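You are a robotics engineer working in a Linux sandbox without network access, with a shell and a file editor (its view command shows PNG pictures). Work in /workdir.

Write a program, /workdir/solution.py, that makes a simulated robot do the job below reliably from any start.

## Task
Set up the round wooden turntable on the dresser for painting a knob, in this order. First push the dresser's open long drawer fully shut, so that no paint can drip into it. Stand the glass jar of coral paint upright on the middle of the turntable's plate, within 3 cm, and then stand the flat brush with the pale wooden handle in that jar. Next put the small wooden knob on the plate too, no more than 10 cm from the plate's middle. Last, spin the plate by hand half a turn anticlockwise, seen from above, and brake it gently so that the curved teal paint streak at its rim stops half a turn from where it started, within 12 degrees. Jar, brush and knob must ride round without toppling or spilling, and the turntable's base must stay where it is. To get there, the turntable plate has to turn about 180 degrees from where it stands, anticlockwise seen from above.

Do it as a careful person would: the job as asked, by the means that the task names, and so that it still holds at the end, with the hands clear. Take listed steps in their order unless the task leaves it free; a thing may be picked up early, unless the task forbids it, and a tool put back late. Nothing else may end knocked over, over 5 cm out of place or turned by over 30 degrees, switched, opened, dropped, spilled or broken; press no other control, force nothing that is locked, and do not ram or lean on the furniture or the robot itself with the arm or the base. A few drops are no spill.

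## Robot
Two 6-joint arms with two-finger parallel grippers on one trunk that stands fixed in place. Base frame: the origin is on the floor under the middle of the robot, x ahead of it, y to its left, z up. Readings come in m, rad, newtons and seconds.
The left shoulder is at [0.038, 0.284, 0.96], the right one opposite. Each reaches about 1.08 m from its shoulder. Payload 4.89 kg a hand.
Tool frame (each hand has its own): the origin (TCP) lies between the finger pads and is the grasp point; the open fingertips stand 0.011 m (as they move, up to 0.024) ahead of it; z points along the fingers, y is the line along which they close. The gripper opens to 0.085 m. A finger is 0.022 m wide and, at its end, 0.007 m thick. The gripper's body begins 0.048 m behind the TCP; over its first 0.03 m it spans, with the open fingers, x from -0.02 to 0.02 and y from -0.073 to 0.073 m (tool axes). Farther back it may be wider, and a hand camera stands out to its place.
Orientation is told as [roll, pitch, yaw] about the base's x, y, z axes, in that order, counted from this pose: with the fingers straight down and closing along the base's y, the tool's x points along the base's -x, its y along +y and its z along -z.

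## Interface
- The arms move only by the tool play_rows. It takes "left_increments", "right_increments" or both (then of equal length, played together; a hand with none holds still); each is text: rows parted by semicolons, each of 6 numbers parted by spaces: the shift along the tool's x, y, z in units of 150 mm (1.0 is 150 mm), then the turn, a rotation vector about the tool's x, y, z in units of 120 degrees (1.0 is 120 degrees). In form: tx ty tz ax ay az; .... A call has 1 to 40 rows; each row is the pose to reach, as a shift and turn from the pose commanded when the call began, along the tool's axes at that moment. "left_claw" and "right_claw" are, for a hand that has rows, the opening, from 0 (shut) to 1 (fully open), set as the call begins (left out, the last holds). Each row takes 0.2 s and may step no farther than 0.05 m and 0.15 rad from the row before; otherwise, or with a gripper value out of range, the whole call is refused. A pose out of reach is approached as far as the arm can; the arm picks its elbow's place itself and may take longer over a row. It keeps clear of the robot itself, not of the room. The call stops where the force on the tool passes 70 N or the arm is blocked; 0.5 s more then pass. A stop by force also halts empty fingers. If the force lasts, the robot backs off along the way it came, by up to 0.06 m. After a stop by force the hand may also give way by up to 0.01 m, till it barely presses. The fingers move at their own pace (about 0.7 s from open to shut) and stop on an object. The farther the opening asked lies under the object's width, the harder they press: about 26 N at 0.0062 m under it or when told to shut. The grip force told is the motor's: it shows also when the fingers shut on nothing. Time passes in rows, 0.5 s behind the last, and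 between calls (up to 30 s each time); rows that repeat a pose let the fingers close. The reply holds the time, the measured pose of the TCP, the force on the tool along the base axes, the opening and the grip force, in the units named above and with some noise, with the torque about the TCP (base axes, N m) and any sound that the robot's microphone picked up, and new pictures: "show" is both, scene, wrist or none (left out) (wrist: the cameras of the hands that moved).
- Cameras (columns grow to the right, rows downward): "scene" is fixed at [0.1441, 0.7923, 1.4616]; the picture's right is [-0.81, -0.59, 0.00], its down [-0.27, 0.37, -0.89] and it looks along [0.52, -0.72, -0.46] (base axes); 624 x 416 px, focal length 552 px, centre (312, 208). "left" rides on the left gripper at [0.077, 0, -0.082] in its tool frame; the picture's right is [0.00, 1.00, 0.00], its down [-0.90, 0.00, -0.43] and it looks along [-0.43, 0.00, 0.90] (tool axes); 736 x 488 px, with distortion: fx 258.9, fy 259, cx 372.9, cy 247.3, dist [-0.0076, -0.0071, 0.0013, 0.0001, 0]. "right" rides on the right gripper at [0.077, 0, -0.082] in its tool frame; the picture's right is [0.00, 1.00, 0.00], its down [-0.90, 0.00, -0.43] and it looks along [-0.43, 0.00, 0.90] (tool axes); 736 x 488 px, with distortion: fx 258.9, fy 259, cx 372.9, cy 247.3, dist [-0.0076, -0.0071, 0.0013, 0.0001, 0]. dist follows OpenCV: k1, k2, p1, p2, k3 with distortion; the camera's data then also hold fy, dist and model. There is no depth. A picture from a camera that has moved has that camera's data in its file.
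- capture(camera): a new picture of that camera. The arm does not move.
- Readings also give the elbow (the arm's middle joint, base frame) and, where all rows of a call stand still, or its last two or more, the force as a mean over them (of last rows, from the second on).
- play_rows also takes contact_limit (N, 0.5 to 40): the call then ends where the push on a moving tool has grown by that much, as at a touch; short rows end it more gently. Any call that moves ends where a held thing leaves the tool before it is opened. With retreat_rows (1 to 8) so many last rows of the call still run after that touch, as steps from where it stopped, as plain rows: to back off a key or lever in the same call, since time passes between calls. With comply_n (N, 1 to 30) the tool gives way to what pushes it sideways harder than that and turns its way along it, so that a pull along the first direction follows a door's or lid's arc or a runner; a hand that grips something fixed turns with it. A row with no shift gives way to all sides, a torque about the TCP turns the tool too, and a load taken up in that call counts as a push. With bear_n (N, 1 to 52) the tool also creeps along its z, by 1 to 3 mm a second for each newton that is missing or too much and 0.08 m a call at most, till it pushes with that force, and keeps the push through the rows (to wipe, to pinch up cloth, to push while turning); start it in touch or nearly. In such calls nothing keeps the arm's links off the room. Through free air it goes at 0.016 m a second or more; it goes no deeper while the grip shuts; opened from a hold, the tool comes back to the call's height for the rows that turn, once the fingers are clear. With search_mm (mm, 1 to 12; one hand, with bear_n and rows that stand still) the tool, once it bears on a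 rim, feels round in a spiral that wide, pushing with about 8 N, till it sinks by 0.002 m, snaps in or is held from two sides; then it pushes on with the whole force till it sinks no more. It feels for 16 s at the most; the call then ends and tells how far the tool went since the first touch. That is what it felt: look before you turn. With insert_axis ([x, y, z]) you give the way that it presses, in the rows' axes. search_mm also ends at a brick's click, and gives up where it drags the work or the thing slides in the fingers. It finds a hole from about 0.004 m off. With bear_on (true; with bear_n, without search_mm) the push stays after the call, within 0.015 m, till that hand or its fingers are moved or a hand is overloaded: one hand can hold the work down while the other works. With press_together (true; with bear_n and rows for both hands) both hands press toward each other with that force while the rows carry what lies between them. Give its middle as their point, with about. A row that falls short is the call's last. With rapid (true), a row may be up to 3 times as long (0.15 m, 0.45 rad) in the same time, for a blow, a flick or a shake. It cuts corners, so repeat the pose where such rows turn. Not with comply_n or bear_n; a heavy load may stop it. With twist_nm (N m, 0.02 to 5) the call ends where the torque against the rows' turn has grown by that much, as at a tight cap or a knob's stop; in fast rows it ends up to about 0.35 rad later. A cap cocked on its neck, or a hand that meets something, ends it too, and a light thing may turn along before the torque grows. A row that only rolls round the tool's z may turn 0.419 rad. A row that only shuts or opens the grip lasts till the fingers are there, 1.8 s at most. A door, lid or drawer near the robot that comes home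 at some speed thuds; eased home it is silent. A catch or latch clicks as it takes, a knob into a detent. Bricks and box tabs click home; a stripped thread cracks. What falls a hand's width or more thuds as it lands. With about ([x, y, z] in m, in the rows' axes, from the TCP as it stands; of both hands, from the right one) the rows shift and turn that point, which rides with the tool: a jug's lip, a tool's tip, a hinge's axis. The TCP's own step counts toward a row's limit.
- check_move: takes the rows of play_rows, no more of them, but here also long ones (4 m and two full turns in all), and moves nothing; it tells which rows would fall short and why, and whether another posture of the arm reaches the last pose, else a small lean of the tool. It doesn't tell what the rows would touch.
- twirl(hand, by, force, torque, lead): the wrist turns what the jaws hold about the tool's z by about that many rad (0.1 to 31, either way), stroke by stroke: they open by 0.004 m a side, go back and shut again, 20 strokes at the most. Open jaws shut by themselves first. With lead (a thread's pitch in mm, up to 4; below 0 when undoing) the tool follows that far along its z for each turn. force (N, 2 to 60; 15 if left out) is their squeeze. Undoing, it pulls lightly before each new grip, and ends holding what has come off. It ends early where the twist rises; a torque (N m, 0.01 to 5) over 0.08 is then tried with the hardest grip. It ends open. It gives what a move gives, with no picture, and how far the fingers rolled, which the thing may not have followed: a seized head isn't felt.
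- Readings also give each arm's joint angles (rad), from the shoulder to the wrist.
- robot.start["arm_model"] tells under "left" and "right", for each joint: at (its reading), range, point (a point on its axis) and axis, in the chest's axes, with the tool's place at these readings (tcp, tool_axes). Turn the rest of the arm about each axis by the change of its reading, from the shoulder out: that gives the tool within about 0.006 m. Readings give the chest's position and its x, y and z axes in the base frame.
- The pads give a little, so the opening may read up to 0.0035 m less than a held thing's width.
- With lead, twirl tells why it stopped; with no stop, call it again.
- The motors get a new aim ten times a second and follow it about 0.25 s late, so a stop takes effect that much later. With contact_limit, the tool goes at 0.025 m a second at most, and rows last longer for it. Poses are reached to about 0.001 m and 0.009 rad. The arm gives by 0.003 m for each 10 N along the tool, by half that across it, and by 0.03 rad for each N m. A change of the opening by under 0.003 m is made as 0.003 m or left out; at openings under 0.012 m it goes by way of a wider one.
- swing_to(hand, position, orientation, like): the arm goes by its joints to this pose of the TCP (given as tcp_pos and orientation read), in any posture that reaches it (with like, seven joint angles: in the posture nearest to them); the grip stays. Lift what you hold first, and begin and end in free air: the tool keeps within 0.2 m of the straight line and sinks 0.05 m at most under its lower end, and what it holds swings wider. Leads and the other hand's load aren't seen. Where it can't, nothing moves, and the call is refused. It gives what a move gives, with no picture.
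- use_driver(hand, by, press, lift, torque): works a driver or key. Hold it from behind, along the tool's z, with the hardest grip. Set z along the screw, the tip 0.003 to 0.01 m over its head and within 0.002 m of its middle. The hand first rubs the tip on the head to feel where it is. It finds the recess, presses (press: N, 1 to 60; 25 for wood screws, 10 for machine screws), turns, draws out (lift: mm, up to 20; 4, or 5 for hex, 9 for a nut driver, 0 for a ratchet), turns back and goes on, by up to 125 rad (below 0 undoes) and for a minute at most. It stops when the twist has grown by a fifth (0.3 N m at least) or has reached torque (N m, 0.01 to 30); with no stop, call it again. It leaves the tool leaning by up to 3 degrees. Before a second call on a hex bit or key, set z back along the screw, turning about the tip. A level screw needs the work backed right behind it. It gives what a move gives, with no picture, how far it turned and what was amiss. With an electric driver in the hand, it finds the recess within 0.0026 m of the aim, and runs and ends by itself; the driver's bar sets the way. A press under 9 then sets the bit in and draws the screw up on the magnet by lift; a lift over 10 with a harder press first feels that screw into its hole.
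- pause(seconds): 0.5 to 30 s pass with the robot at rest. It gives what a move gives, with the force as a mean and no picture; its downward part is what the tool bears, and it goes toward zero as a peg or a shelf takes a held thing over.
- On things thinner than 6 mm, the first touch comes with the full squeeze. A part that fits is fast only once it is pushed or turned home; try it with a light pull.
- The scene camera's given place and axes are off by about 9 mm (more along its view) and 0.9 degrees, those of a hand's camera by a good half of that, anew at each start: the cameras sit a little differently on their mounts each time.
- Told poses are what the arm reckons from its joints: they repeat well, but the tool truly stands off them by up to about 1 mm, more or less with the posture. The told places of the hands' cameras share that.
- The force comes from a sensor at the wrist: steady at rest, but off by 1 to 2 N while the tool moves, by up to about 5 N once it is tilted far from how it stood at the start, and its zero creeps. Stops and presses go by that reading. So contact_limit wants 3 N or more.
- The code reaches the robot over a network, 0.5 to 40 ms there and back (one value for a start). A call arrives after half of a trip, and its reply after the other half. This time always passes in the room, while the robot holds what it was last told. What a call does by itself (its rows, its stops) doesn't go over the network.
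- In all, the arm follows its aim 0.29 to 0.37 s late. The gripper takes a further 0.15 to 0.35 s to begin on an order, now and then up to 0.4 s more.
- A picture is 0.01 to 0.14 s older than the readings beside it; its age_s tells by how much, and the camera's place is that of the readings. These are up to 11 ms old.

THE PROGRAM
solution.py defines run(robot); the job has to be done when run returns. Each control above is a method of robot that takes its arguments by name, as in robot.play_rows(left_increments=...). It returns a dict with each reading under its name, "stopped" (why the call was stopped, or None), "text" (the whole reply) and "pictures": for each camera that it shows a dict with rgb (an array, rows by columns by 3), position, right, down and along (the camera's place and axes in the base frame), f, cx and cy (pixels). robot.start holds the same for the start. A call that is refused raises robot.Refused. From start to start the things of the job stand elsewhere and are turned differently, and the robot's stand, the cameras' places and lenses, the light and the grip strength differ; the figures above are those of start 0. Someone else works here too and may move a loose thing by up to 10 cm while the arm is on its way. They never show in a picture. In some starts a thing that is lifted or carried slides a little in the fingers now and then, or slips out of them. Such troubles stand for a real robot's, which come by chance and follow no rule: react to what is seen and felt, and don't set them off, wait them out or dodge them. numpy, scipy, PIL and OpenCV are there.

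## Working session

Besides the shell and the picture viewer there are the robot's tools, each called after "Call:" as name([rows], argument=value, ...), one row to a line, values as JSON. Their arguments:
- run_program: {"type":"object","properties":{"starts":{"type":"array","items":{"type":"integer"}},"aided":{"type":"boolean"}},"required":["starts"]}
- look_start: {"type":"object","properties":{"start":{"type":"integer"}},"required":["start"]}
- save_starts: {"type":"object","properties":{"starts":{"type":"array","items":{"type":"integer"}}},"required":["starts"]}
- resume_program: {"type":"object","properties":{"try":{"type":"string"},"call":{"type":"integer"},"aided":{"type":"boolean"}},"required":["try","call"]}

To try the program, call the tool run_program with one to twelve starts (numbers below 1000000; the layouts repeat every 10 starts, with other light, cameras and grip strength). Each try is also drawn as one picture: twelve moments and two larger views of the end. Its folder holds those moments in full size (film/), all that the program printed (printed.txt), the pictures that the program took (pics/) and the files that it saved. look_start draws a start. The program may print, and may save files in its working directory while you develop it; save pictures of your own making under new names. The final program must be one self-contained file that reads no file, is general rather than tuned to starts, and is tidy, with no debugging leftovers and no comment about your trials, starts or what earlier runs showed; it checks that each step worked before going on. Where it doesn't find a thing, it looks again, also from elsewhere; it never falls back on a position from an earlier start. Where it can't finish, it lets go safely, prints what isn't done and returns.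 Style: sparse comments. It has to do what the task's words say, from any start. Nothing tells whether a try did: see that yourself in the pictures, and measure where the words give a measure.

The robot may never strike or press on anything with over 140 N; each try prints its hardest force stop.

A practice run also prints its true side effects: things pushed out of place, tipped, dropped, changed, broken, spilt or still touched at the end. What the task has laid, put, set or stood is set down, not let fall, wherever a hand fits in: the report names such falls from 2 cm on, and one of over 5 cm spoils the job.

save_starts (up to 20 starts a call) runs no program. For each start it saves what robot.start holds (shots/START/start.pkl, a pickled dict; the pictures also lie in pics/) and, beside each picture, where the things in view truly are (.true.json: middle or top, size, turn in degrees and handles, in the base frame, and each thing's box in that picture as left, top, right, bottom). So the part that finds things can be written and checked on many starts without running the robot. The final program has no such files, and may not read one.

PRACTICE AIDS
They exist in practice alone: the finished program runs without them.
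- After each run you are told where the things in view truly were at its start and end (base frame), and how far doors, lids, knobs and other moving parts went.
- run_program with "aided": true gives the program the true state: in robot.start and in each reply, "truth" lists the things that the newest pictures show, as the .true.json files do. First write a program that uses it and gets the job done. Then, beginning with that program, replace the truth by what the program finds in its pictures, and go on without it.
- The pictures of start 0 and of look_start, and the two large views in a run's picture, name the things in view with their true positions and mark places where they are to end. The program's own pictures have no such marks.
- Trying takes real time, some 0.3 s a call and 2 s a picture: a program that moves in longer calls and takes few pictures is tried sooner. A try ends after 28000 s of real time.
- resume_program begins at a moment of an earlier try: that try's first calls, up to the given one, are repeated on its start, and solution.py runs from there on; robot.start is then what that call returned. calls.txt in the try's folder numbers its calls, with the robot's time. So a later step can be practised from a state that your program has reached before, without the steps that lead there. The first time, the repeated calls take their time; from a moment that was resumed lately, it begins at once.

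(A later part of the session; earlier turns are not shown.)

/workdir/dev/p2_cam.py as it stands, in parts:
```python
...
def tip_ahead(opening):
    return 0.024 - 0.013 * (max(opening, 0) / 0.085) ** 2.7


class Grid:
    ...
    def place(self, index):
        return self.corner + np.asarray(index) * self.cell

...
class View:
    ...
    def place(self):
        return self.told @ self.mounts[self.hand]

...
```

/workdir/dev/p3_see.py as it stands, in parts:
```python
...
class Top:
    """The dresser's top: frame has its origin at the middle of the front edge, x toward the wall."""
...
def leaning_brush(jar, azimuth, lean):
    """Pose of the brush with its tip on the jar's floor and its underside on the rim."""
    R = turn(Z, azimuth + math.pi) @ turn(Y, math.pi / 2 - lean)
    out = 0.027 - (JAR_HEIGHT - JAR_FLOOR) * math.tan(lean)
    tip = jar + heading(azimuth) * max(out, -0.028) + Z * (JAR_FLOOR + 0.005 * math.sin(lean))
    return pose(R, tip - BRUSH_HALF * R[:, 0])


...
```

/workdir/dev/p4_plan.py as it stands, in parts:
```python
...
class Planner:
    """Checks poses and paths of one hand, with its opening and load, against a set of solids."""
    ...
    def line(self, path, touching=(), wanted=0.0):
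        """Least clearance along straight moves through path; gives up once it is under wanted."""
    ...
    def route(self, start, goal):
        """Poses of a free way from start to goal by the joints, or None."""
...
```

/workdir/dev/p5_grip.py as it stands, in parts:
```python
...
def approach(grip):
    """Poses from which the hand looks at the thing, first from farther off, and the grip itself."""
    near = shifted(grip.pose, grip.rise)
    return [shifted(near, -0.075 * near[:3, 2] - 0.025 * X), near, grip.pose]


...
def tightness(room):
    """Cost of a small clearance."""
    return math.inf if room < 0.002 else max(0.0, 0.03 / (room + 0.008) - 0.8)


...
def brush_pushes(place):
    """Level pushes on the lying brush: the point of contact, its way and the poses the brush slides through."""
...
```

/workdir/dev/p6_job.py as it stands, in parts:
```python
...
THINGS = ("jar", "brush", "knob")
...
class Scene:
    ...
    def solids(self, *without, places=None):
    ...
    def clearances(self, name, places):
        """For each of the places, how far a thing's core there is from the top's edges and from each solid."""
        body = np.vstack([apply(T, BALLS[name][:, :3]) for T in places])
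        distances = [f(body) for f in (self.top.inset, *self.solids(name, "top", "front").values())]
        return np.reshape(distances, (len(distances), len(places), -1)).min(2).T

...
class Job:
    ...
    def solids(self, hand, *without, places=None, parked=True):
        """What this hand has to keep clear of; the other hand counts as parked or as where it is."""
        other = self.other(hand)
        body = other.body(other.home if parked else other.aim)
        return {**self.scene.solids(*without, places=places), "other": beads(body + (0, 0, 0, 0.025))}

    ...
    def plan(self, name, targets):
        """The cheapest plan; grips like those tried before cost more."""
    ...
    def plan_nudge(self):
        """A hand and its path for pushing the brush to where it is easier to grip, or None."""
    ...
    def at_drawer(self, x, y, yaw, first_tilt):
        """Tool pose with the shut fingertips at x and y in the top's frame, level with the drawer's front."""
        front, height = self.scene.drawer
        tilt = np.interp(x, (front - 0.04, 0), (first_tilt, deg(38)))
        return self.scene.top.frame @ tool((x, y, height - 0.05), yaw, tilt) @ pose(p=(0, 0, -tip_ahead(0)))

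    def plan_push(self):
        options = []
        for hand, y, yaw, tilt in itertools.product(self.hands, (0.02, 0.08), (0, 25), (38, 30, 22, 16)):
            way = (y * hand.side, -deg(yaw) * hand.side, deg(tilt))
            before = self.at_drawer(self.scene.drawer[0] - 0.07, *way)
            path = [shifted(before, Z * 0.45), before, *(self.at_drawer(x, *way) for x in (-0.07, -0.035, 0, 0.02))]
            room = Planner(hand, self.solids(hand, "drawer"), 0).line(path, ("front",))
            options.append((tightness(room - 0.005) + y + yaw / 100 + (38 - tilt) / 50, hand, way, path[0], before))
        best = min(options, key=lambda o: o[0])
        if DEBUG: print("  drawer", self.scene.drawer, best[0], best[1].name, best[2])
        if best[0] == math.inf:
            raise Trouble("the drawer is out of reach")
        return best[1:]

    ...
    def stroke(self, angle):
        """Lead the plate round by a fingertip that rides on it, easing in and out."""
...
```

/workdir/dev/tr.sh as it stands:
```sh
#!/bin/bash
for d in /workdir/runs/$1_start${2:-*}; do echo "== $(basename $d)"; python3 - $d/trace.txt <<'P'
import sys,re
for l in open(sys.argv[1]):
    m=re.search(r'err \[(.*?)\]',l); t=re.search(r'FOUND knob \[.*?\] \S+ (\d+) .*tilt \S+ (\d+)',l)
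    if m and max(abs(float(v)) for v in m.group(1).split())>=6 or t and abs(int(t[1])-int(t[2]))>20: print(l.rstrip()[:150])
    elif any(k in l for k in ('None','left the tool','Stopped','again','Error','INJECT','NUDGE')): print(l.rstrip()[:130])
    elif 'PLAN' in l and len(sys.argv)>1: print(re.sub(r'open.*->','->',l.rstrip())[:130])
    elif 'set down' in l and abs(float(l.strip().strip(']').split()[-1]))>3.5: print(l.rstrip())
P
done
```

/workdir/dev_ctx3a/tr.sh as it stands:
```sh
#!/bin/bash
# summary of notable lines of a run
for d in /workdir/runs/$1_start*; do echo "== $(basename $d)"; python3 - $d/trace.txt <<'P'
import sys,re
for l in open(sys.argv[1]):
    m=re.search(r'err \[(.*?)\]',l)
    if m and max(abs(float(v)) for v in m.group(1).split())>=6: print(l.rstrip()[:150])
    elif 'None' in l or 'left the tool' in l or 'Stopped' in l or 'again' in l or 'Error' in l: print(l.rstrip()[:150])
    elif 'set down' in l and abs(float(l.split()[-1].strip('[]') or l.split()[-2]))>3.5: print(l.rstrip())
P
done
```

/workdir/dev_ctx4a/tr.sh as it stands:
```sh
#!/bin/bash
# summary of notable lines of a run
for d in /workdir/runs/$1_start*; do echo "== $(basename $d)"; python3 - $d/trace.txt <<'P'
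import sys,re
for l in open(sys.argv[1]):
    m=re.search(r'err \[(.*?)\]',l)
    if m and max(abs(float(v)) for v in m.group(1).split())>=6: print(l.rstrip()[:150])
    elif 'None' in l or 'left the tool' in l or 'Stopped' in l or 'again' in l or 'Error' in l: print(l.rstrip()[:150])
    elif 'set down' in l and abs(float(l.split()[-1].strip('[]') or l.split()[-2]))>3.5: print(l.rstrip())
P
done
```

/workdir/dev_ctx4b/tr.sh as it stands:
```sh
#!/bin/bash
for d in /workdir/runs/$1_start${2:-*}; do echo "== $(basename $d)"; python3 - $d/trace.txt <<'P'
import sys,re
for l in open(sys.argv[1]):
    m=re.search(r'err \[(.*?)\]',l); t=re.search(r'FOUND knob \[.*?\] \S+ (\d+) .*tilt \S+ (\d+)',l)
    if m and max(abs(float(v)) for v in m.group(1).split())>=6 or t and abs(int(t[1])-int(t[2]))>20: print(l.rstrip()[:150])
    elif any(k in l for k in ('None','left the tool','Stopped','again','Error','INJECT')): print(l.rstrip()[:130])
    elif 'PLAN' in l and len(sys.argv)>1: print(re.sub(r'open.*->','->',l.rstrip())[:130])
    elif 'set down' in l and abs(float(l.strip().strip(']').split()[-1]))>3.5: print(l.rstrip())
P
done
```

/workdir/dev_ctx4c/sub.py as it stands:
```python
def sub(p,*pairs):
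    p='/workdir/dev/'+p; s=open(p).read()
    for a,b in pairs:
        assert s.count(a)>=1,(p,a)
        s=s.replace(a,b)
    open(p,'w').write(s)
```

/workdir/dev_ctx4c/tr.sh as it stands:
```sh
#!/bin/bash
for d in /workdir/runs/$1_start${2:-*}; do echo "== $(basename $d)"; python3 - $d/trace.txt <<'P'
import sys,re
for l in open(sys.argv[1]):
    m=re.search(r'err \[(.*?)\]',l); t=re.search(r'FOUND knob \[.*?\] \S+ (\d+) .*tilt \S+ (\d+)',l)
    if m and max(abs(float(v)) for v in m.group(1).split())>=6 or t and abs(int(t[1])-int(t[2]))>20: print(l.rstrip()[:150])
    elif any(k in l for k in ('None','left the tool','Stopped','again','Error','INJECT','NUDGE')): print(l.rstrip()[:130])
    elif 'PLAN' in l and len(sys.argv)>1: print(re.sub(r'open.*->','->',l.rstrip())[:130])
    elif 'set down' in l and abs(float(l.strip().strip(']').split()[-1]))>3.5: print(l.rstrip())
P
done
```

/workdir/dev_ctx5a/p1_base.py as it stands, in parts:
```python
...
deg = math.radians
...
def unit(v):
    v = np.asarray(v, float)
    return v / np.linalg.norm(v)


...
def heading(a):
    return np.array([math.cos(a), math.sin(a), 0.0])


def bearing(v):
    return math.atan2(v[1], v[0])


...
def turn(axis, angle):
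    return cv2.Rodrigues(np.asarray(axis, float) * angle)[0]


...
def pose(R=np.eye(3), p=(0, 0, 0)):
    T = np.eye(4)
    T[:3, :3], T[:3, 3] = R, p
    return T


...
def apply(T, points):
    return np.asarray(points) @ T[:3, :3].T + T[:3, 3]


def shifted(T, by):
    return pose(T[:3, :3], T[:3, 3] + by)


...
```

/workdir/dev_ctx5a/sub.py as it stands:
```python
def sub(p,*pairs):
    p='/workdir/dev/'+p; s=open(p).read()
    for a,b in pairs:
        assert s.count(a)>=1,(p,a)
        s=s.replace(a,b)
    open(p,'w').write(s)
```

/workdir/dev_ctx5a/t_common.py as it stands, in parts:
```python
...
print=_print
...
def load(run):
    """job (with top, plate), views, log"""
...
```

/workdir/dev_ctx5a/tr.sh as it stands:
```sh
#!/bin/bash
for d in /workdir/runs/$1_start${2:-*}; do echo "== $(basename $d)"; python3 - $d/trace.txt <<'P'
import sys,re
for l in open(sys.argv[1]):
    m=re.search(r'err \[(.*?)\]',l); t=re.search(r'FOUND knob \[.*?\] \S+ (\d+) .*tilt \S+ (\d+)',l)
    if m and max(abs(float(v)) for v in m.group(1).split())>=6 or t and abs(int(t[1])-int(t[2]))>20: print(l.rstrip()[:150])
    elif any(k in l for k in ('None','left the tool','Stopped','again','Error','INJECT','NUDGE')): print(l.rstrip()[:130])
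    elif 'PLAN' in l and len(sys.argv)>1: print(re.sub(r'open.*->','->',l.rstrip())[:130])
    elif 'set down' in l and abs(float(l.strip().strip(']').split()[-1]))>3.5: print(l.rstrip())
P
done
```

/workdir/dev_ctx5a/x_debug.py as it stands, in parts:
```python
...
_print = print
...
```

```bash
cd /workdir; dev/tr.sh 016 | grep -v "PLAN jar\|PLAN knob" | cut -c1-125; for s in 111 125; do grep -B4 "left the tool" runs/016_start$s/trace.txt | cut -c1-110; done; grep -h "brush in jar" runs/01[46]*/trace.txt | sed 's/[][]/ /g' | awk '$(NF-1)>0{print $(NF-1), $NF}' | sort -n | head -5 | tr '\n' ';'; grep -h "fit jar" runs/01[46]*/trace.txt | sed 's/[][]/ /g' | awk '{print $3,$4}' | sort -n | head -5 | tr '\n' ';';  grep -h "marks" runs/01[46]*/trace.txt | awk '{print $3,$4}' | sort -n | head -4 | tr '\n' ';'
```

```text
== 016_start110
  PLAN brush right cost 0.81 grip 0.47 tilt 23 yaw -36 -> tilt 36 yaw 23 [0.739 0.015 1.042] axis z 0.52 [1, 49]
== 016_start111
  PLAN brush None
  PLAN brush left cost 3.89 grip 3.30 tilt 33 yaw -71 -> tilt 33 yaw -60 [0.979 0.146 0.912] axis z 1.00 [2, 1, 2]
     . l 113.2 [ 0.9096 -0.0727  0.9435] [-0.1  0.2  2.5] 0.0264 stopped in row 1 (left hand): the held thing left the tool; 
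Trying again: the brush slipped out of the fingers.
  PLAN brush None
  PLAN brush left cost 3.79 grip 3.28 tilt 23 yaw -75 -> tilt 23 yaw -60 [0.949 0.146 0.912] axis z 1.00 [2, 1, 2]
  PLAN brush left cost 0.41 grip 0.04 tilt 12 yaw -60 -> tilt 47 yaw -11 [ 0.742 -0.058  1.042] axis z 0.52 [1, 43]
  PLAN brush left cost 0.15 grip 0.04 tilt 47 yaw -11 -> tilt 39 yaw -11 [ 0.742 -0.058  1.042] axis z 0.52 [1, 3]
== 016_start112
  PLAN brush right cost 1.97 grip 1.35 tilt 0 yaw 0 -> tilt 59 yaw 36 [0.785 0.019 1.042] axis z 0.52 [2, 56]
== 016_start113
  PLAN brush right cost 1.43 grip 0.91 tilt 12 yaw 0 -> tilt 47 yaw 36 [0.785 0.019 1.042] axis z 0.52 [1, 60]
== 016_start114
  PLAN brush left cost 1.63 grip 1.20 tilt 12 yaw 0 -> tilt 47 yaw -35 [0.734 0.032 1.042] axis z 0.52 [1, 52]
  PLAN brush left cost 3.55 grip 3.44 tilt 47 yaw -35 -> tilt 42 yaw -35 [0.734 0.032 1.042] axis z 0.52 [1, 1]
== 016_start115
  PLAN brush None
  PLAN brush right cost 2.86 grip 1.26 tilt 23 yaw -18 -> tilt 23 yaw -100 [ 0.702 -0.28   0.913] axis z 1.00 [1, 34]
  PLAN brush right cost 0.47 grip 0.18 tilt 12 yaw 80 -> tilt 47 yaw 6 [0.792 0.005 1.042] axis z 0.52 [1, 33]
== 016_start116
  PLAN brush None
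  PLAN brush right cost 2.76 grip 2.31 tilt 12 yaw 81 -> tilt 12 yaw 100 [ 0.874 -0.192  0.914] axis z 1.00 [2, 1, 2]
  PLAN brush right cost 0.32 grip 0.04 tilt 12 yaw -80 -> tilt 47 yaw 40 [0.684 0.018 1.044] axis z 0.52 [1, 29]
  set down brush [ 0.      0.     -5.7778]
== 016_start117
  PLAN brush right cost 0.33 grip 0.04 tilt 12 yaw 94 -> tilt 47 yaw 10 [0.69  0.005 1.043] axis z 0.52 [2, 37]
== 016_start118
  PLAN brush right cost 0.31 grip 0.04 tilt 12 yaw 173 -> tilt 47 yaw 10 [0.694 0.005 1.042] axis z 0.52 [2, 26]
== 016_start119
  PLAN brush left cost 0.79 grip 0.34 tilt 12 yaw -8 -> tilt 47 yaw -38 [ 0.735 -0.021  1.042] axis z 0.52 [1, 52]
== 016_start121
  PLAN brush None
  PLAN brush left cost 3.99 grip 3.34 tilt 33 yaw -71 -> tilt 33 yaw -60 [0.952 0.179 0.913] axis z 1.00 [2, 1, 2]
  PLAN brush left cost 0.41 grip 0.04 tilt 12 yaw -60 -> tilt 47 yaw -11 [ 0.74  -0.056  1.042] axis z 0.52 [1, 43]
== 016_start125
  PLAN brush None
  PLAN brush right cost 3.08 grip 1.04 tilt 42 yaw -17 -> tilt 42 yaw 100 [ 0.701 -0.283  0.912] axis z 1.00 [1, 88]
  PLAN brush right cost 0.33 grip 0.04 tilt 12 yaw -80 -> tilt 47 yaw 36 [0.782 0.02  1.041] axis z 0.52 [1, 30]
     . r 154.8 [ 0.7147 -0.2044  1.002 ] [-1.5  0.7 -0.4] 0.0 stopped in row 10 (right hand): the held thing left the tool; t
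Trying again: the brush slipped out of the fingers.
  PLAN brush right cost 0.31 grip 0.04 tilt 12 yaw -87 -> tilt 47 yaw 36 [0.782 0.02  1.041] axis z 0.52 [2, 29]
     . l 107.0 [ 0.9023 -0.0517  0.9665] [0.9 0.5 2.1] 0.048  
     . l 109.9 [ 0.9096 -0.0729  0.9318] [0.6 0.5 2.4] 0.048  
     . l 111.9 [ 0.9095 -0.0729  0.9318] [0.6 0.2 2.4] 0.0384  
     . l 112.9 [ 0.9096 -0.0727  0.9435] [0.9 0.4 1.2] 0.0304  
     . l 113.2 [ 0.9096 -0.0727  0.9435] [-0.1  0.2  2.5] 0.0264 stopped in row 1 (left hand): the held thing 
     . r 146.9 [ 0.6907 -0.2302  0.9657] [-1.6  0.9 -0.5] 0.0475  
     . r 149.3 [ 0.6921 -0.2383  0.9302] [-1.2  1.  -0.6] 0.0475  
     . r 150.9 [ 0.6922 -0.2382  0.9306] [-1.   0.9  0.3] 0.026  
     . r 152.4 [ 0.6921 -0.2383  0.9758] [-1.4  0.9 -1.1] 0.026  
     . r 154.8 [ 0.7147 -0.2044  1.002 ] [-1.5  0.7 -0.4] 0.0 stopped in row 10 (right hand): the held thing l
0.5674 0.8125;0.5721 0.7386;0.5817 0.8273;0.604 0.8292;0.6051 0.7461;0.7816 0.9694;0.8199 0.9306;0.8255 0.9998;0.8299 0.9998;0.8362 0.9414;0.939 0.126;0.944 0.17;0.946 0.181;0.959 0.154;
```

```bash
cd /workdir/dev; cat > t12.py <<'E'
# whole-job planning with the dresser at other stands and random things
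from t_common import *
from builtins import print as _print
import multiprocessing as mp
sys.modules['t_common'].print=lambda *a: None
class Stop(Exception): pass
def one(a):
    tx,ty,seed=a; rng=np.random.default_rng(seed+int(tx*100)*1000+int(ty*100+20)*100000)
    j,V,L=load('016_start110'); S=j.scene; d=np.array([tx,ty,S.plate[2]])-S.plate
    S.plate=S.plate+d; S.top=Top(shifted(S.top.frame,d),S.top.depth,S.top.width); S.clutter[:,:3]+=d; S.drawer=np.array([-.052,-.25]); S.places={}
    for h in j.hands: h.aim=h.home
    out=[]
    for n in ('jar','knob','brush'):
        while True:
            if n=='brush': T=pose(turn(Z,rng.uniform(0,7)),S.plate+rng.uniform(.19,.30)*heading(deg(rng.uniform(-100,5)))); T[2,3]=S.top.z+.008
            else: T=pose(p=[tx+rng.uniform(-.08,.32),ty+rng.uniform(.13,.49),S.top.z])
            if S.clearances(n,[T]).min()>{'jar':.012,'knob':.03,'brush':.012}[n] and min(np.linalg.norm(T[:3,3]-h.arm.base) for h in j.hands)<1.02: break
        S.places[n]=T
    rel=' '.join('%s %s'%(n,(T[:2,3]-S.plate[:2]).round(2)) for n,T in S.places.items())
    try:
        hand,way,above,before=j.plan_push()
        if Planner(hand,j.solids(hand,parked=False),.085).route(hand.home,above) is None: out.append('drawer NOROUTE')
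    except Trouble: out.append('drawer NONE')
    S.drawer=None
    for name in THINGS:
        for k in range(5):
            for n,targets in enumerate(j.targets(name)):
                p=j.plan(name,targets)
                if p: break
            q=name=='brush' and (not p or p.cost>4.2) and j.plan_nudge()
            if q:
                way=q[1][2][:3,3]-q[1][1][:3,3]; way-=.01*unit(way); c=apply(q[1][1],Z*tip_ahead(0))+.022*unit(way)
                S.places[name]=min(brush_pushes(S.places[name]),key=lambda o:np.linalg.norm(o[1]-way)+np.linalg.norm((o[0]-c)[:2]))[2][-1]
                out.append('nudge'); continue
            if not p: out.append(name+' NONE'); return a,rel,out
            if Planner(p.hand,j.solids(p.hand,parked=False),.085).route(p.hand.home,approach(p.grip)[0]) is None: out.append(name+' NOROUTE')
            out.append('%s %s %.1f'%(name[0],'direct' if n==0 else 'aside',p.cost)); S.places[name]=p.place
            if n==0: break
        else: out.append('NOEND')
        if name=='brush': S.places[name]=leaning_brush(S.plate,bearing(-p.place[:3,0]),deg(37))
    def stop(hand): raise Stop
    j.clear_for=stop; angles=[]; st=j.stroke
    j.stroke=lambda a:(angles.append(round(math.degrees(a))),st(a))
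    try: j.stroke(math.pi)
    except Stop: out.append('spin %d'%angles[-1])
    except Trouble: out.append('spin NONE')
    return a,rel,out
if __name__=='__main__':
    jobs=[(tx,ty,s) for tx in eval(sys.argv[1]) for ty in eval(sys.argv[2]) for s in eval(sys.argv[3])]
    with mp.Pool(2) as P: R=P.map(one,jobs,1)
    bad=[r for r in R if 'NO' in ' '.join(r[2])]
    for r in bad: _print(*r)
    _print(len(R),'bad',len(bad),'nudges',sum('nudge' in r[2] for r in R),'short spins',sum(r[2][-1].startswith('spin') and r[2][-1]!='spin 180' for r in R))
E
time OMP_NUM_THREADS=1 python3 t12.py "(.61,.66,.71,.76,.81)" "(-.1,0,.1)" "range(8)"
```

```text
multiprocessing.pool.RemoteTraceback: 
"""
Traceback (most recent call last):
  File "/workdir/dev/t12.py", line 40, in one
    if name=='brush': S.places[name]=leaning_brush(S.plate,bearing(-p.place[:3,0]),deg(37))
                                                                    ^^^^^^^
AttributeError: 'NoneType' object has no attribute 'place'
"""

The above exception was the direct cause of the following exception:

Traceback (most recent call last):
  File "/workdir/dev/t12.py", line 50, in <module>
    with mp.Pool(2) as P: R=P.map(one,jobs,1)
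                            ~~~~~^^^^^^^^^^^^
AttributeError: 'NoneType' object has no attribute 'place'

real	5m53.784s
user	10m43.437s
sys	0m1.332s
```

```bash
cd /workdir/dev; sed -i "s/        else: out.append('NOEND')/        else: out.append('NOEND'); return a,rel+' yaw0 %d'%yaw0,out/; s/^    try:\n        hand,way/&/" t12.py; sed -i "s/^    rel=' '.join/    yaw0=math.degrees(bearing(S.places['brush'][:3,0])); rel=' '.join/" t12.py; time OMP_NUM_THREADS=1 python3 t12.py "(.61,.66,.71,.76,.81)" "(-.1,0,.1)" "range(8)"
```

```text
(0.61, 0, 0) jar [0.   0.34] knob [0.19 0.36] brush [ 0.16 -0.2 ] ['drawer NONE', 'j direct 0.5', 'b direct 0.5', 'k direct 0.4', 'spin 180']
(0.61, 0, 1) jar [0.03 0.44] knob [0.27 0.42] brush [ 0.19 -0.18] ['drawer NONE', 'j direct 0.6', 'b direct 0.5', 'k direct 0.4', 'spin 180']
(0.61, 0, 2) jar [0.18 0.46] knob [0.32 0.33] brush [ 0.24 -0.05] ['drawer NONE', 'j direct 0.6', 'b direct 0.6', 'k direct 0.6', 'spin 180']
(0.61, 0, 3) jar [0.03 0.2 ] knob [0.2  0.37] brush [0.25 0.  ] ['drawer NONE', 'j direct 0.5', 'b direct 0.5', 'k direct 0.4', 'spin 180']
(0.61, 0, 4) jar [0.11 0.35] knob [0.15 0.43] brush [0.21 0.01] ['drawer NONE', 'j direct 0.6', 'b direct 1.8', 'k direct 0.4', 'spin 180']
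(0.61, 0, 5) jar [0.3  0.39] knob [0.13 0.33] brush [ 0.21 -0.18] ['drawer NONE', 'j direct 0.6', 'b direct 0.8', 'k direct 0.3', 'spin 180']
(0.61, 0, 6) jar [0.22 0.15] knob [0.3  0.38] brush [ 0.23 -0.19] ['drawer NONE', 'j direct 0.5', 'b direct 0.9', 'k direct 0.4', 'spin 180']
(0.61, 0, 7) jar [0.18 0.39] knob [0.2  0.32] brush [ 0.23 -0.07] ['drawer NONE', 'j direct 0.6', 'b direct 0.6', 'k direct 0.3', 'spin 180']
(0.81, -0.1, 0) jar [0.22 0.22] knob [0.16 0.16] brush [0.2  0.01] ['j direct 1.4', 'brush NONE']
(0.81, -0.1, 2) jar [0.07 0.38] knob [0.1  0.23] brush [ 0.21 -0.04] ['j direct 0.8', 'nudge', 'nudge', 'nudge', 'nudge', 'brush NONE']
(0.81, -0.1, 4) jar [0.11 0.2 ] knob [0.03 0.45] brush [0.19 0.  ] ['j direct 0.8', 'nudge', 'nudge', 'nudge', 'brush NONE']
(0.81, 0, 7) jar [0.11 0.27] knob [-0.05  0.44] brush [ 0.15 -0.16] yaw0 107 ['j direct 0.5', 'nudge', 'nudge', 'nudge', 'nudge', 'nudge', 'NOEND']
120 bad 12 nudges 7 short spins 0
real	6m51.248s
user	12m32.397s
sys	0m1.359s
```

```bash
cd /workdir/dev; cat > /tmp/a.py <<'E'
import sys; sys.path.insert(0,'/workdir/dev')
from t_common import *
from builtins import print as _print
for tx,ty in ((.66,0),(.61,0),(.61,.05),(.56,0)):
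    j,V,L=load('016_start110'); S=j.scene; d=np.array([tx,ty,S.plate[2]])-S.plate
    S.plate=S.plate+d; S.top=Top(shifted(S.top.frame,d),S.top.depth,S.top.width); S.clutter[:,:3]+=d; S.drawer=np.array([-.052,-.25]); S.places={}
    out=[]
    for hand,y,yaw,tilt in itertools.product(j.hands[:1],(-.1,-.04,.02,.08,.13),(-25,0,25,45),(38,30,22,16)):
        way=(y*hand.side,-deg(yaw)*hand.side,deg(tilt)); before=j.at_drawer(S.drawer[0]-.07,*way)
        path=[shifted(before,Z*.45),before,*(j.at_drawer(x,*way) for x in (-.07,-.035,0,.02))]
        out.append((round(float(Planner(hand,j.solids(hand,'drawer'),0).line(path,('front',))),3),y,yaw,tilt))
    _print(tx,ty,sorted(out)[::-1][:8])
E
OMP_NUM_THREADS=1 python3 /tmp/a.py; grep -h "  drawer \[" ../runs/016*/trace.txt | cut -c1-100
```

```text
0.66 0 [(0.027, 0.13, 0, 16), (0.027, 0.08, 0, 16), (0.027, 0.02, 0, 16), (0.027, -0.04, 0, 16), (0.027, -0.1, 0, 22), (0.027, -0.1, 0, 16), (0.023, -0.04, 0, 22), (0.02, 0.13, 25, 16)]
0.61 0 [(0.02, -0.04, -25, 16), (0.02, -0.1, -25, 16), (0.016, 0.02, -25, 16), (0.015, -0.1, 0, 16), (0.013, -0.1, 25, 16), (0.009, 0.08, -25, 16), (0.009, -0.04, 0, 16), (0.009, -0.1, -25, 22)]
0.61 0.05 [(0.02, -0.1, -25, 16), (0.018, -0.04, -25, 16), (0.01, 0.02, -25, 16), (0.01, -0.1, 0, 16), (0.008, -0.1, 25, 16), (0.004, 0.02, 45, 16), (0.004, -0.04, 45, 16), (0.004, -0.1, 45, 16)]
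0.56 0 [(0.003, -0.1, -25, 16), (-0.001, 0.13, 45, 16), (-0.001, 0.02, 45, 16), (-0.001, -0.04, -25, 16), (-0.001, -0.1, -25, 38), (-0.002, 0.13, 25, 30), (-0.002, 0.13, 0, 38), (-0.002, 0.13, -25, 30)]
  drawer [-0.052 -0.25 ] 0.392 left (0.02, -0.0, 0.5235987755982988)
  drawer [-0.048 -0.25 ] 0.392 left (0.02, -0.0, 0.5235987755982988)
  drawer [-0.048 -0.25 ] 0.232 left (0.02, -0.0, 0.6632251157578453)
  drawer [-0.048 -0.25 ] 0.232 left (0.02, -0.0, 0.6632251157578453)
  drawer [-0.052 -0.245] 0.392 right (-0.02, 0.0, 0.5235987755982988)
  drawer [-0.048 -0.25 ] 0.232 left (0.02, -0.0, 0.6632251157578453)
  drawer [-0.052 -0.245] 0.672 left (0.02, -0.0, 0.2792526803190927)
  drawer [-0.052 -0.24 ] 0.672 left (0.02, -0.0, 0.2792526803190927)
  drawer [-0.052 -0.245] 0.672 left (0.02, -0.0, 0.2792526803190927)
  drawer [-0.048 -0.245] 0.392 left (0.02, -0.0, 0.5235987755982988)
  drawer [-0.052 -0.25 ] 0.392 left (0.02, -0.0, 0.5235987755982988)
  drawer [-0.052 -0.245] 0.232 left (0.02, -0.0, 0.6632251157578453)
```

```bash
cd /workdir/dev; python3 - <<'E'
from sub import sub
sub('p6_job.py',
("(0.02, 0.08), (0, 25), (38, 30, 22, 16))","(0.02, 0.08, -0.06), (0, 25, -25), (38, 30, 22, 16))"),
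("""            options.append((tightness(room - 0.005) + y + yaw / 100 + (38 - tilt) / 50, hand, way, path[0], before))
""","""            cost = tightness(room - 0.005) + abs(y) + abs(yaw) / 100 + (38 - tilt) / 50
            options.append((cost, hand, way, path[0], before))
"""))
E
OMP_NUM_THREADS=1 python3 t12.py "(.61,)" "(-.05,0,.05)" "range(2)"; cat > /tmp/a.py <<'E'
import sys; sys.path.insert(0,'/workdir/dev')
from t_common import *
for s in (110,111,112,114,116,117):
    j,V,L=load('016_start%d'%s); S=j.scene; S.drawer=np.array([-.052,-.245]); S.places=dict(L[11]['places']); t=time.time(); j.plan_push(); print(round(time.time()-t,1))
E
OMP_NUM_THREADS=1 python3 /tmp/a.py | paste - -; grep -h cpu ../runs/016*/trace.txt | tr '\n' ' '
```

```text
6 bad 0 nudges 0 short spins 0
  drawer [-0.052 -0.245] 0.3921165283928157 left (0.02, -0.0, 0.5235987755982988)	1.7
  drawer [-0.052 -0.245] 0.3921165283928157 left (0.02, -0.0, 0.5235987755982988)	1.7
  drawer [-0.052 -0.245] 0.23211652839281569 left (0.02, -0.0, 0.6632251157578453)	1.6
  drawer [-0.052 -0.245] 0.3921165283928157 right (-0.02, 0.0, 0.5235987755982988)	1.7
  drawer [-0.052 -0.245] 0.5921165283928119 left (-0.06, -0.0, 0.3839724354387525)	1.6
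  drawer [-0.052 -0.245] 0.6269022169683139 left (-0.06, -0.0, 0.3839724354387525)	1.6
  cpu 18.173   cpu 46.236   cpu 17.65   cpu 17.773   cpu 17.944   cpu 24.704   cpu 25.13   cpu 18.538   cpu 17.338   cpu 17.692   cpu 34.566   cpu 28.107 
```

```bash
cd /workdir/dev && ls -la && grep -n "def plan_push" -A 60 p*.py | head -120
```

```text
total 220
drwxr-xr-x  2 agent agent  4096 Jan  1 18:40 .
drwxr-xr-x 12 agent agent  4096 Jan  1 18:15 ..
-rw-r--r--  1 agent agent   467 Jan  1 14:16 build.py
-rw-r--r--  1 agent agent   507 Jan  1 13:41 e1.py
-rw-r--r--  1 agent agent  3750 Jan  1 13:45 e2.py
-rw-r--r--  1 agent agent  3621 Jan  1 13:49 e3.py
-rw-r--r--  1 agent agent   564 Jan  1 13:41 mont.py
-rw-r--r--  1 agent agent  5638 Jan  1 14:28 p1_base.py
-rw-r--r--  1 agent agent  9155 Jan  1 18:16 p2_cam.py
-rw-r--r--  1 agent agent 23218 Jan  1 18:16 p3_see.py
-rw-r--r--  1 agent agent 11259 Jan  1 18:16 p4_plan.py
-rw-r--r--  1 agent agent  7355 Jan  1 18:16 p5_grip.py
-rw-r--r--  1 agent agent 33486 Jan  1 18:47 p6_job.py
-rw-r--r--  1 agent agent   168 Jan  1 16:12 sub.py
-rw-r--r--  1 agent agent   229 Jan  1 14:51 t1.py
-rw-r--r--  1 agent agent  1312 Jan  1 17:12 t10.py
-rw-r--r--  1 agent agent  2561 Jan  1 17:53 t11.py
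-rw-r--r--  1 agent agent  3223 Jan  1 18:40 t12.py
-rw-r--r--  1 agent agent  1171 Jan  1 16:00 t5.py
-rw-r--r--  1 agent agent  1263 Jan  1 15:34 t6.py
-rw-r--r--  1 agent agent  1661 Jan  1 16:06 t7.py
-rw-r--r--  1 agent agent   762 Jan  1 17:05 t8.py
-rw-r--r--  1 agent agent  1288 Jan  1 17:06 t9.py
-rw-r--r--  1 agent agent   664 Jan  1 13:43 t_cal.py
-rw-r--r--  1 agent agent  2122 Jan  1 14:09 t_col.py
-rw-r--r--  1 agent agent  1999 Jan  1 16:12 t_common.py
-rw-r--r--  1 agent agent  1089 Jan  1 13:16 t_kin.py
-rw-r--r--  1 agent agent  4015 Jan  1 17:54 t_mc.py
-rw-r--r--  1 agent agent   279 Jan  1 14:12 t_o.py
-rw-r--r--  1 agent agent  2233 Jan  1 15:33 t_plan.py
-rw-r--r--  1 agent agent   887 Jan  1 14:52 t_see.py
-rwxr-xr-x  1 agent agent   696 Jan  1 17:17 tr.sh
-rw-r--r--  1 agent agent  2760 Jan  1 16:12 x_debug.py
-rw-r--r--  1 agent agent  3212 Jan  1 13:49 x_hand.py
-rw-r--r--  1 agent agent  1859 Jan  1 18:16 x_inject.py
-rw-r--r--  1 agent agent  1683 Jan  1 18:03 x_inject2.py
p6_job.py:525:    def plan_push(self):
p6_job.py-526-        options = []
p6_job.py-527-        for hand, y, yaw, tilt in itertools.product(self.hands, (0.02, 0.08, -0.06), (0, 25, -25), (38, 30, 22, 16)):
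p6_job.py-528-            way = (y * hand.side, -deg(yaw) * hand.side, deg(tilt))
p6_job.py-529-            before = self.at_drawer(self.scene.drawer[0] - 0.07, *way)
p6_job.py-530-            path = [shifted(before, Z * 0.45), before, *(self.at_drawer(x, *way) for x in (-0.07, -0.035, 0, 0.02))]
p6_job.py-531-            room = Planner(hand, self.solids(hand, "drawer"), 0).line(path, ("front",))
p6_job.py-532-            cost = tightness(room - 0.005) + abs(y) + abs(yaw) / 100 + (38 - tilt) / 50
p6_job.py-533-            options.append((cost, hand, way, path[0], before))
p6_job.py-534-        best = min(options, key=lambda o: o[0])
p6_job.py-535-        if DEBUG: print("  drawer", self.scene.drawer, best[0], best[1].name, best[2])
p6_job.py-536-        if best[0] == math.inf:
p6_job.py-537-            raise Trouble("the drawer is out of reach")
p6_job.py-538-        return best[1:]
p6_job.py-539-
p6_job.py-540-    def push_drawer(self):
p6_job.py-541-        """Push the drawer in, the last part in small steps; returns whether it came up against its stop."""
p6_job.py-542-        hand, way, above, before = self.plan_push()
p6_job.py-543-        tip = lambda x: self.at_drawer(x, *way)
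p6_job.py-544-        reached = lambda: apply(inverse(self.scene.top.frame) @ hand.tcp, [0, 0, tip_ahead(0)])[0]
p6_job.py-545-        self.travel(hand, above, 0)
p6_job.py-546-        hand.move(before)
p6_job.py-547-        stopped = hand.play([tip(x) for x in np.arange(0.004, self.scene.drawer[0] - 0.07, -0.007)[::-1]])
p6_job.py-548-        lag, home = 0.004 - reached(), False
p6_job.py-549-        for x in np.arange(0.007, 0.07, 0.003):
p6_job.py-550-            if stopped or home:
p6_job.py-551-                break
p6_job.py-552-            stopped = hand.play([tip(x)])
p6_job.py-553-            home = x - reached() > lag + 0.004
p6_job.py-554-        home = home and reached() > -0.003
p6_job.py-555-        if DEBUG: print("  drawer pushed", reached(), lag, hand.read("contact_force"))
p6_job.py-556-        hand.move(tip(min(reached(), 0) - 0.03), before, step=0.02)
p6_job.py-557-        hand.move(above, opening=0.085)
p6_job.py-558-        return home
p6_job.py-559-
p6_job.py-560-    def shut_drawer(self):
p6_job.py-561-        for _ in range(3):
p6_job.py-562-            if self.push_drawer() and find_drawer([hand.look() for hand in self.hands], self.scene.top) is None:
p6_job.py-563-                self.scene.drawer = None
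p6_job.py-564-                return
p6_job.py-565-        raise Trouble("the drawer doesn't shut")
p6_job.py-566-
p6_job.py-567-    # ---- the spin
p6_job.py-568-
p6_job.py-569-    def stroke(self, angle):
p6_job.py-570-        """Lead the plate round by a fingertip that rides on it, easing in and out."""
p6_job.py-571-        scene, angles, options = self.scene, np.linspace(0, angle, int(abs(angle) / 0.25) + 2), []
p6_job.py-572-        for hand in self.hands:
p6_job.py-573-            planners = [Planner(hand, self.solids(hand, places=scene.spun_places(a)), 0) for a in angles]
p6_job.py-574-            for swing, tilt in itertools.product(range(-90, 91, 15), (10, 20)):
p6_job.py-575-                a = bearing(hand.arm.base - scene.plate) - angle / 2 + deg(swing)
p6_job.py-576-                T = tool(scene.plate + 0.125 * heading(a), a + math.pi, deg(tilt)) @ pose(p=(0, 0, -tip_ahead(0)))
p6_job.py-577-                room = min(p.room(scene.spun(T, b), ("plate",)) for p, b in zip(planners, angles))
p6_job.py-578-                options.append((tightness(room - 0.005) + abs(swing) / 150 + tilt / 50, hand, T))
p6_job.py-579-        cost, hand, T = min(options, key=lambda o: o[0])
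p6_job.py-580-        if DEBUG: print("  stroke", math.degrees(angle), cost, hand.name, T[:3, 3])
p6_job.py-581-        if cost == math.inf:
p6_job.py-582-            if abs(angle) < deg(30):
p6_job.py-583-                raise Trouble("no finger can reach the plate")
p6_job.py-584-            return self.stroke(angle / 2)
p6_job.py-585-        self.clear_for(hand)
```

```bash
cd /workdir; cat dev/build.py; cat dev/sub.py
```

```text
import glob,sys,re
src=''.join(open(f).read() for f in sorted(glob.glob('/workdir/dev/p[1-9]_*.py')))
if 'final' in sys.argv:
    src=''.join(l for l in src.splitlines(True) if not re.match(r'\s*if DEBUG',l))
    assert 'DEBUG' not in src and 'LOG' not in src
else:
    src+=open('/workdir/dev/x_debug.py').read()
    for a in sys.argv[1:]: src+=open(a).read()
compile(src,'s','exec')
open('/workdir/solution.py','w').write(src); print(len(src.splitlines()),'lines')
def sub(p,*pairs):
    p='/workdir/dev/'+p; s=open(p).read()
    for a,b in pairs:
        assert s.count(a)>=1,(p,a)
        s=s.replace(a,b)
    open(p,'w').write(s)
```

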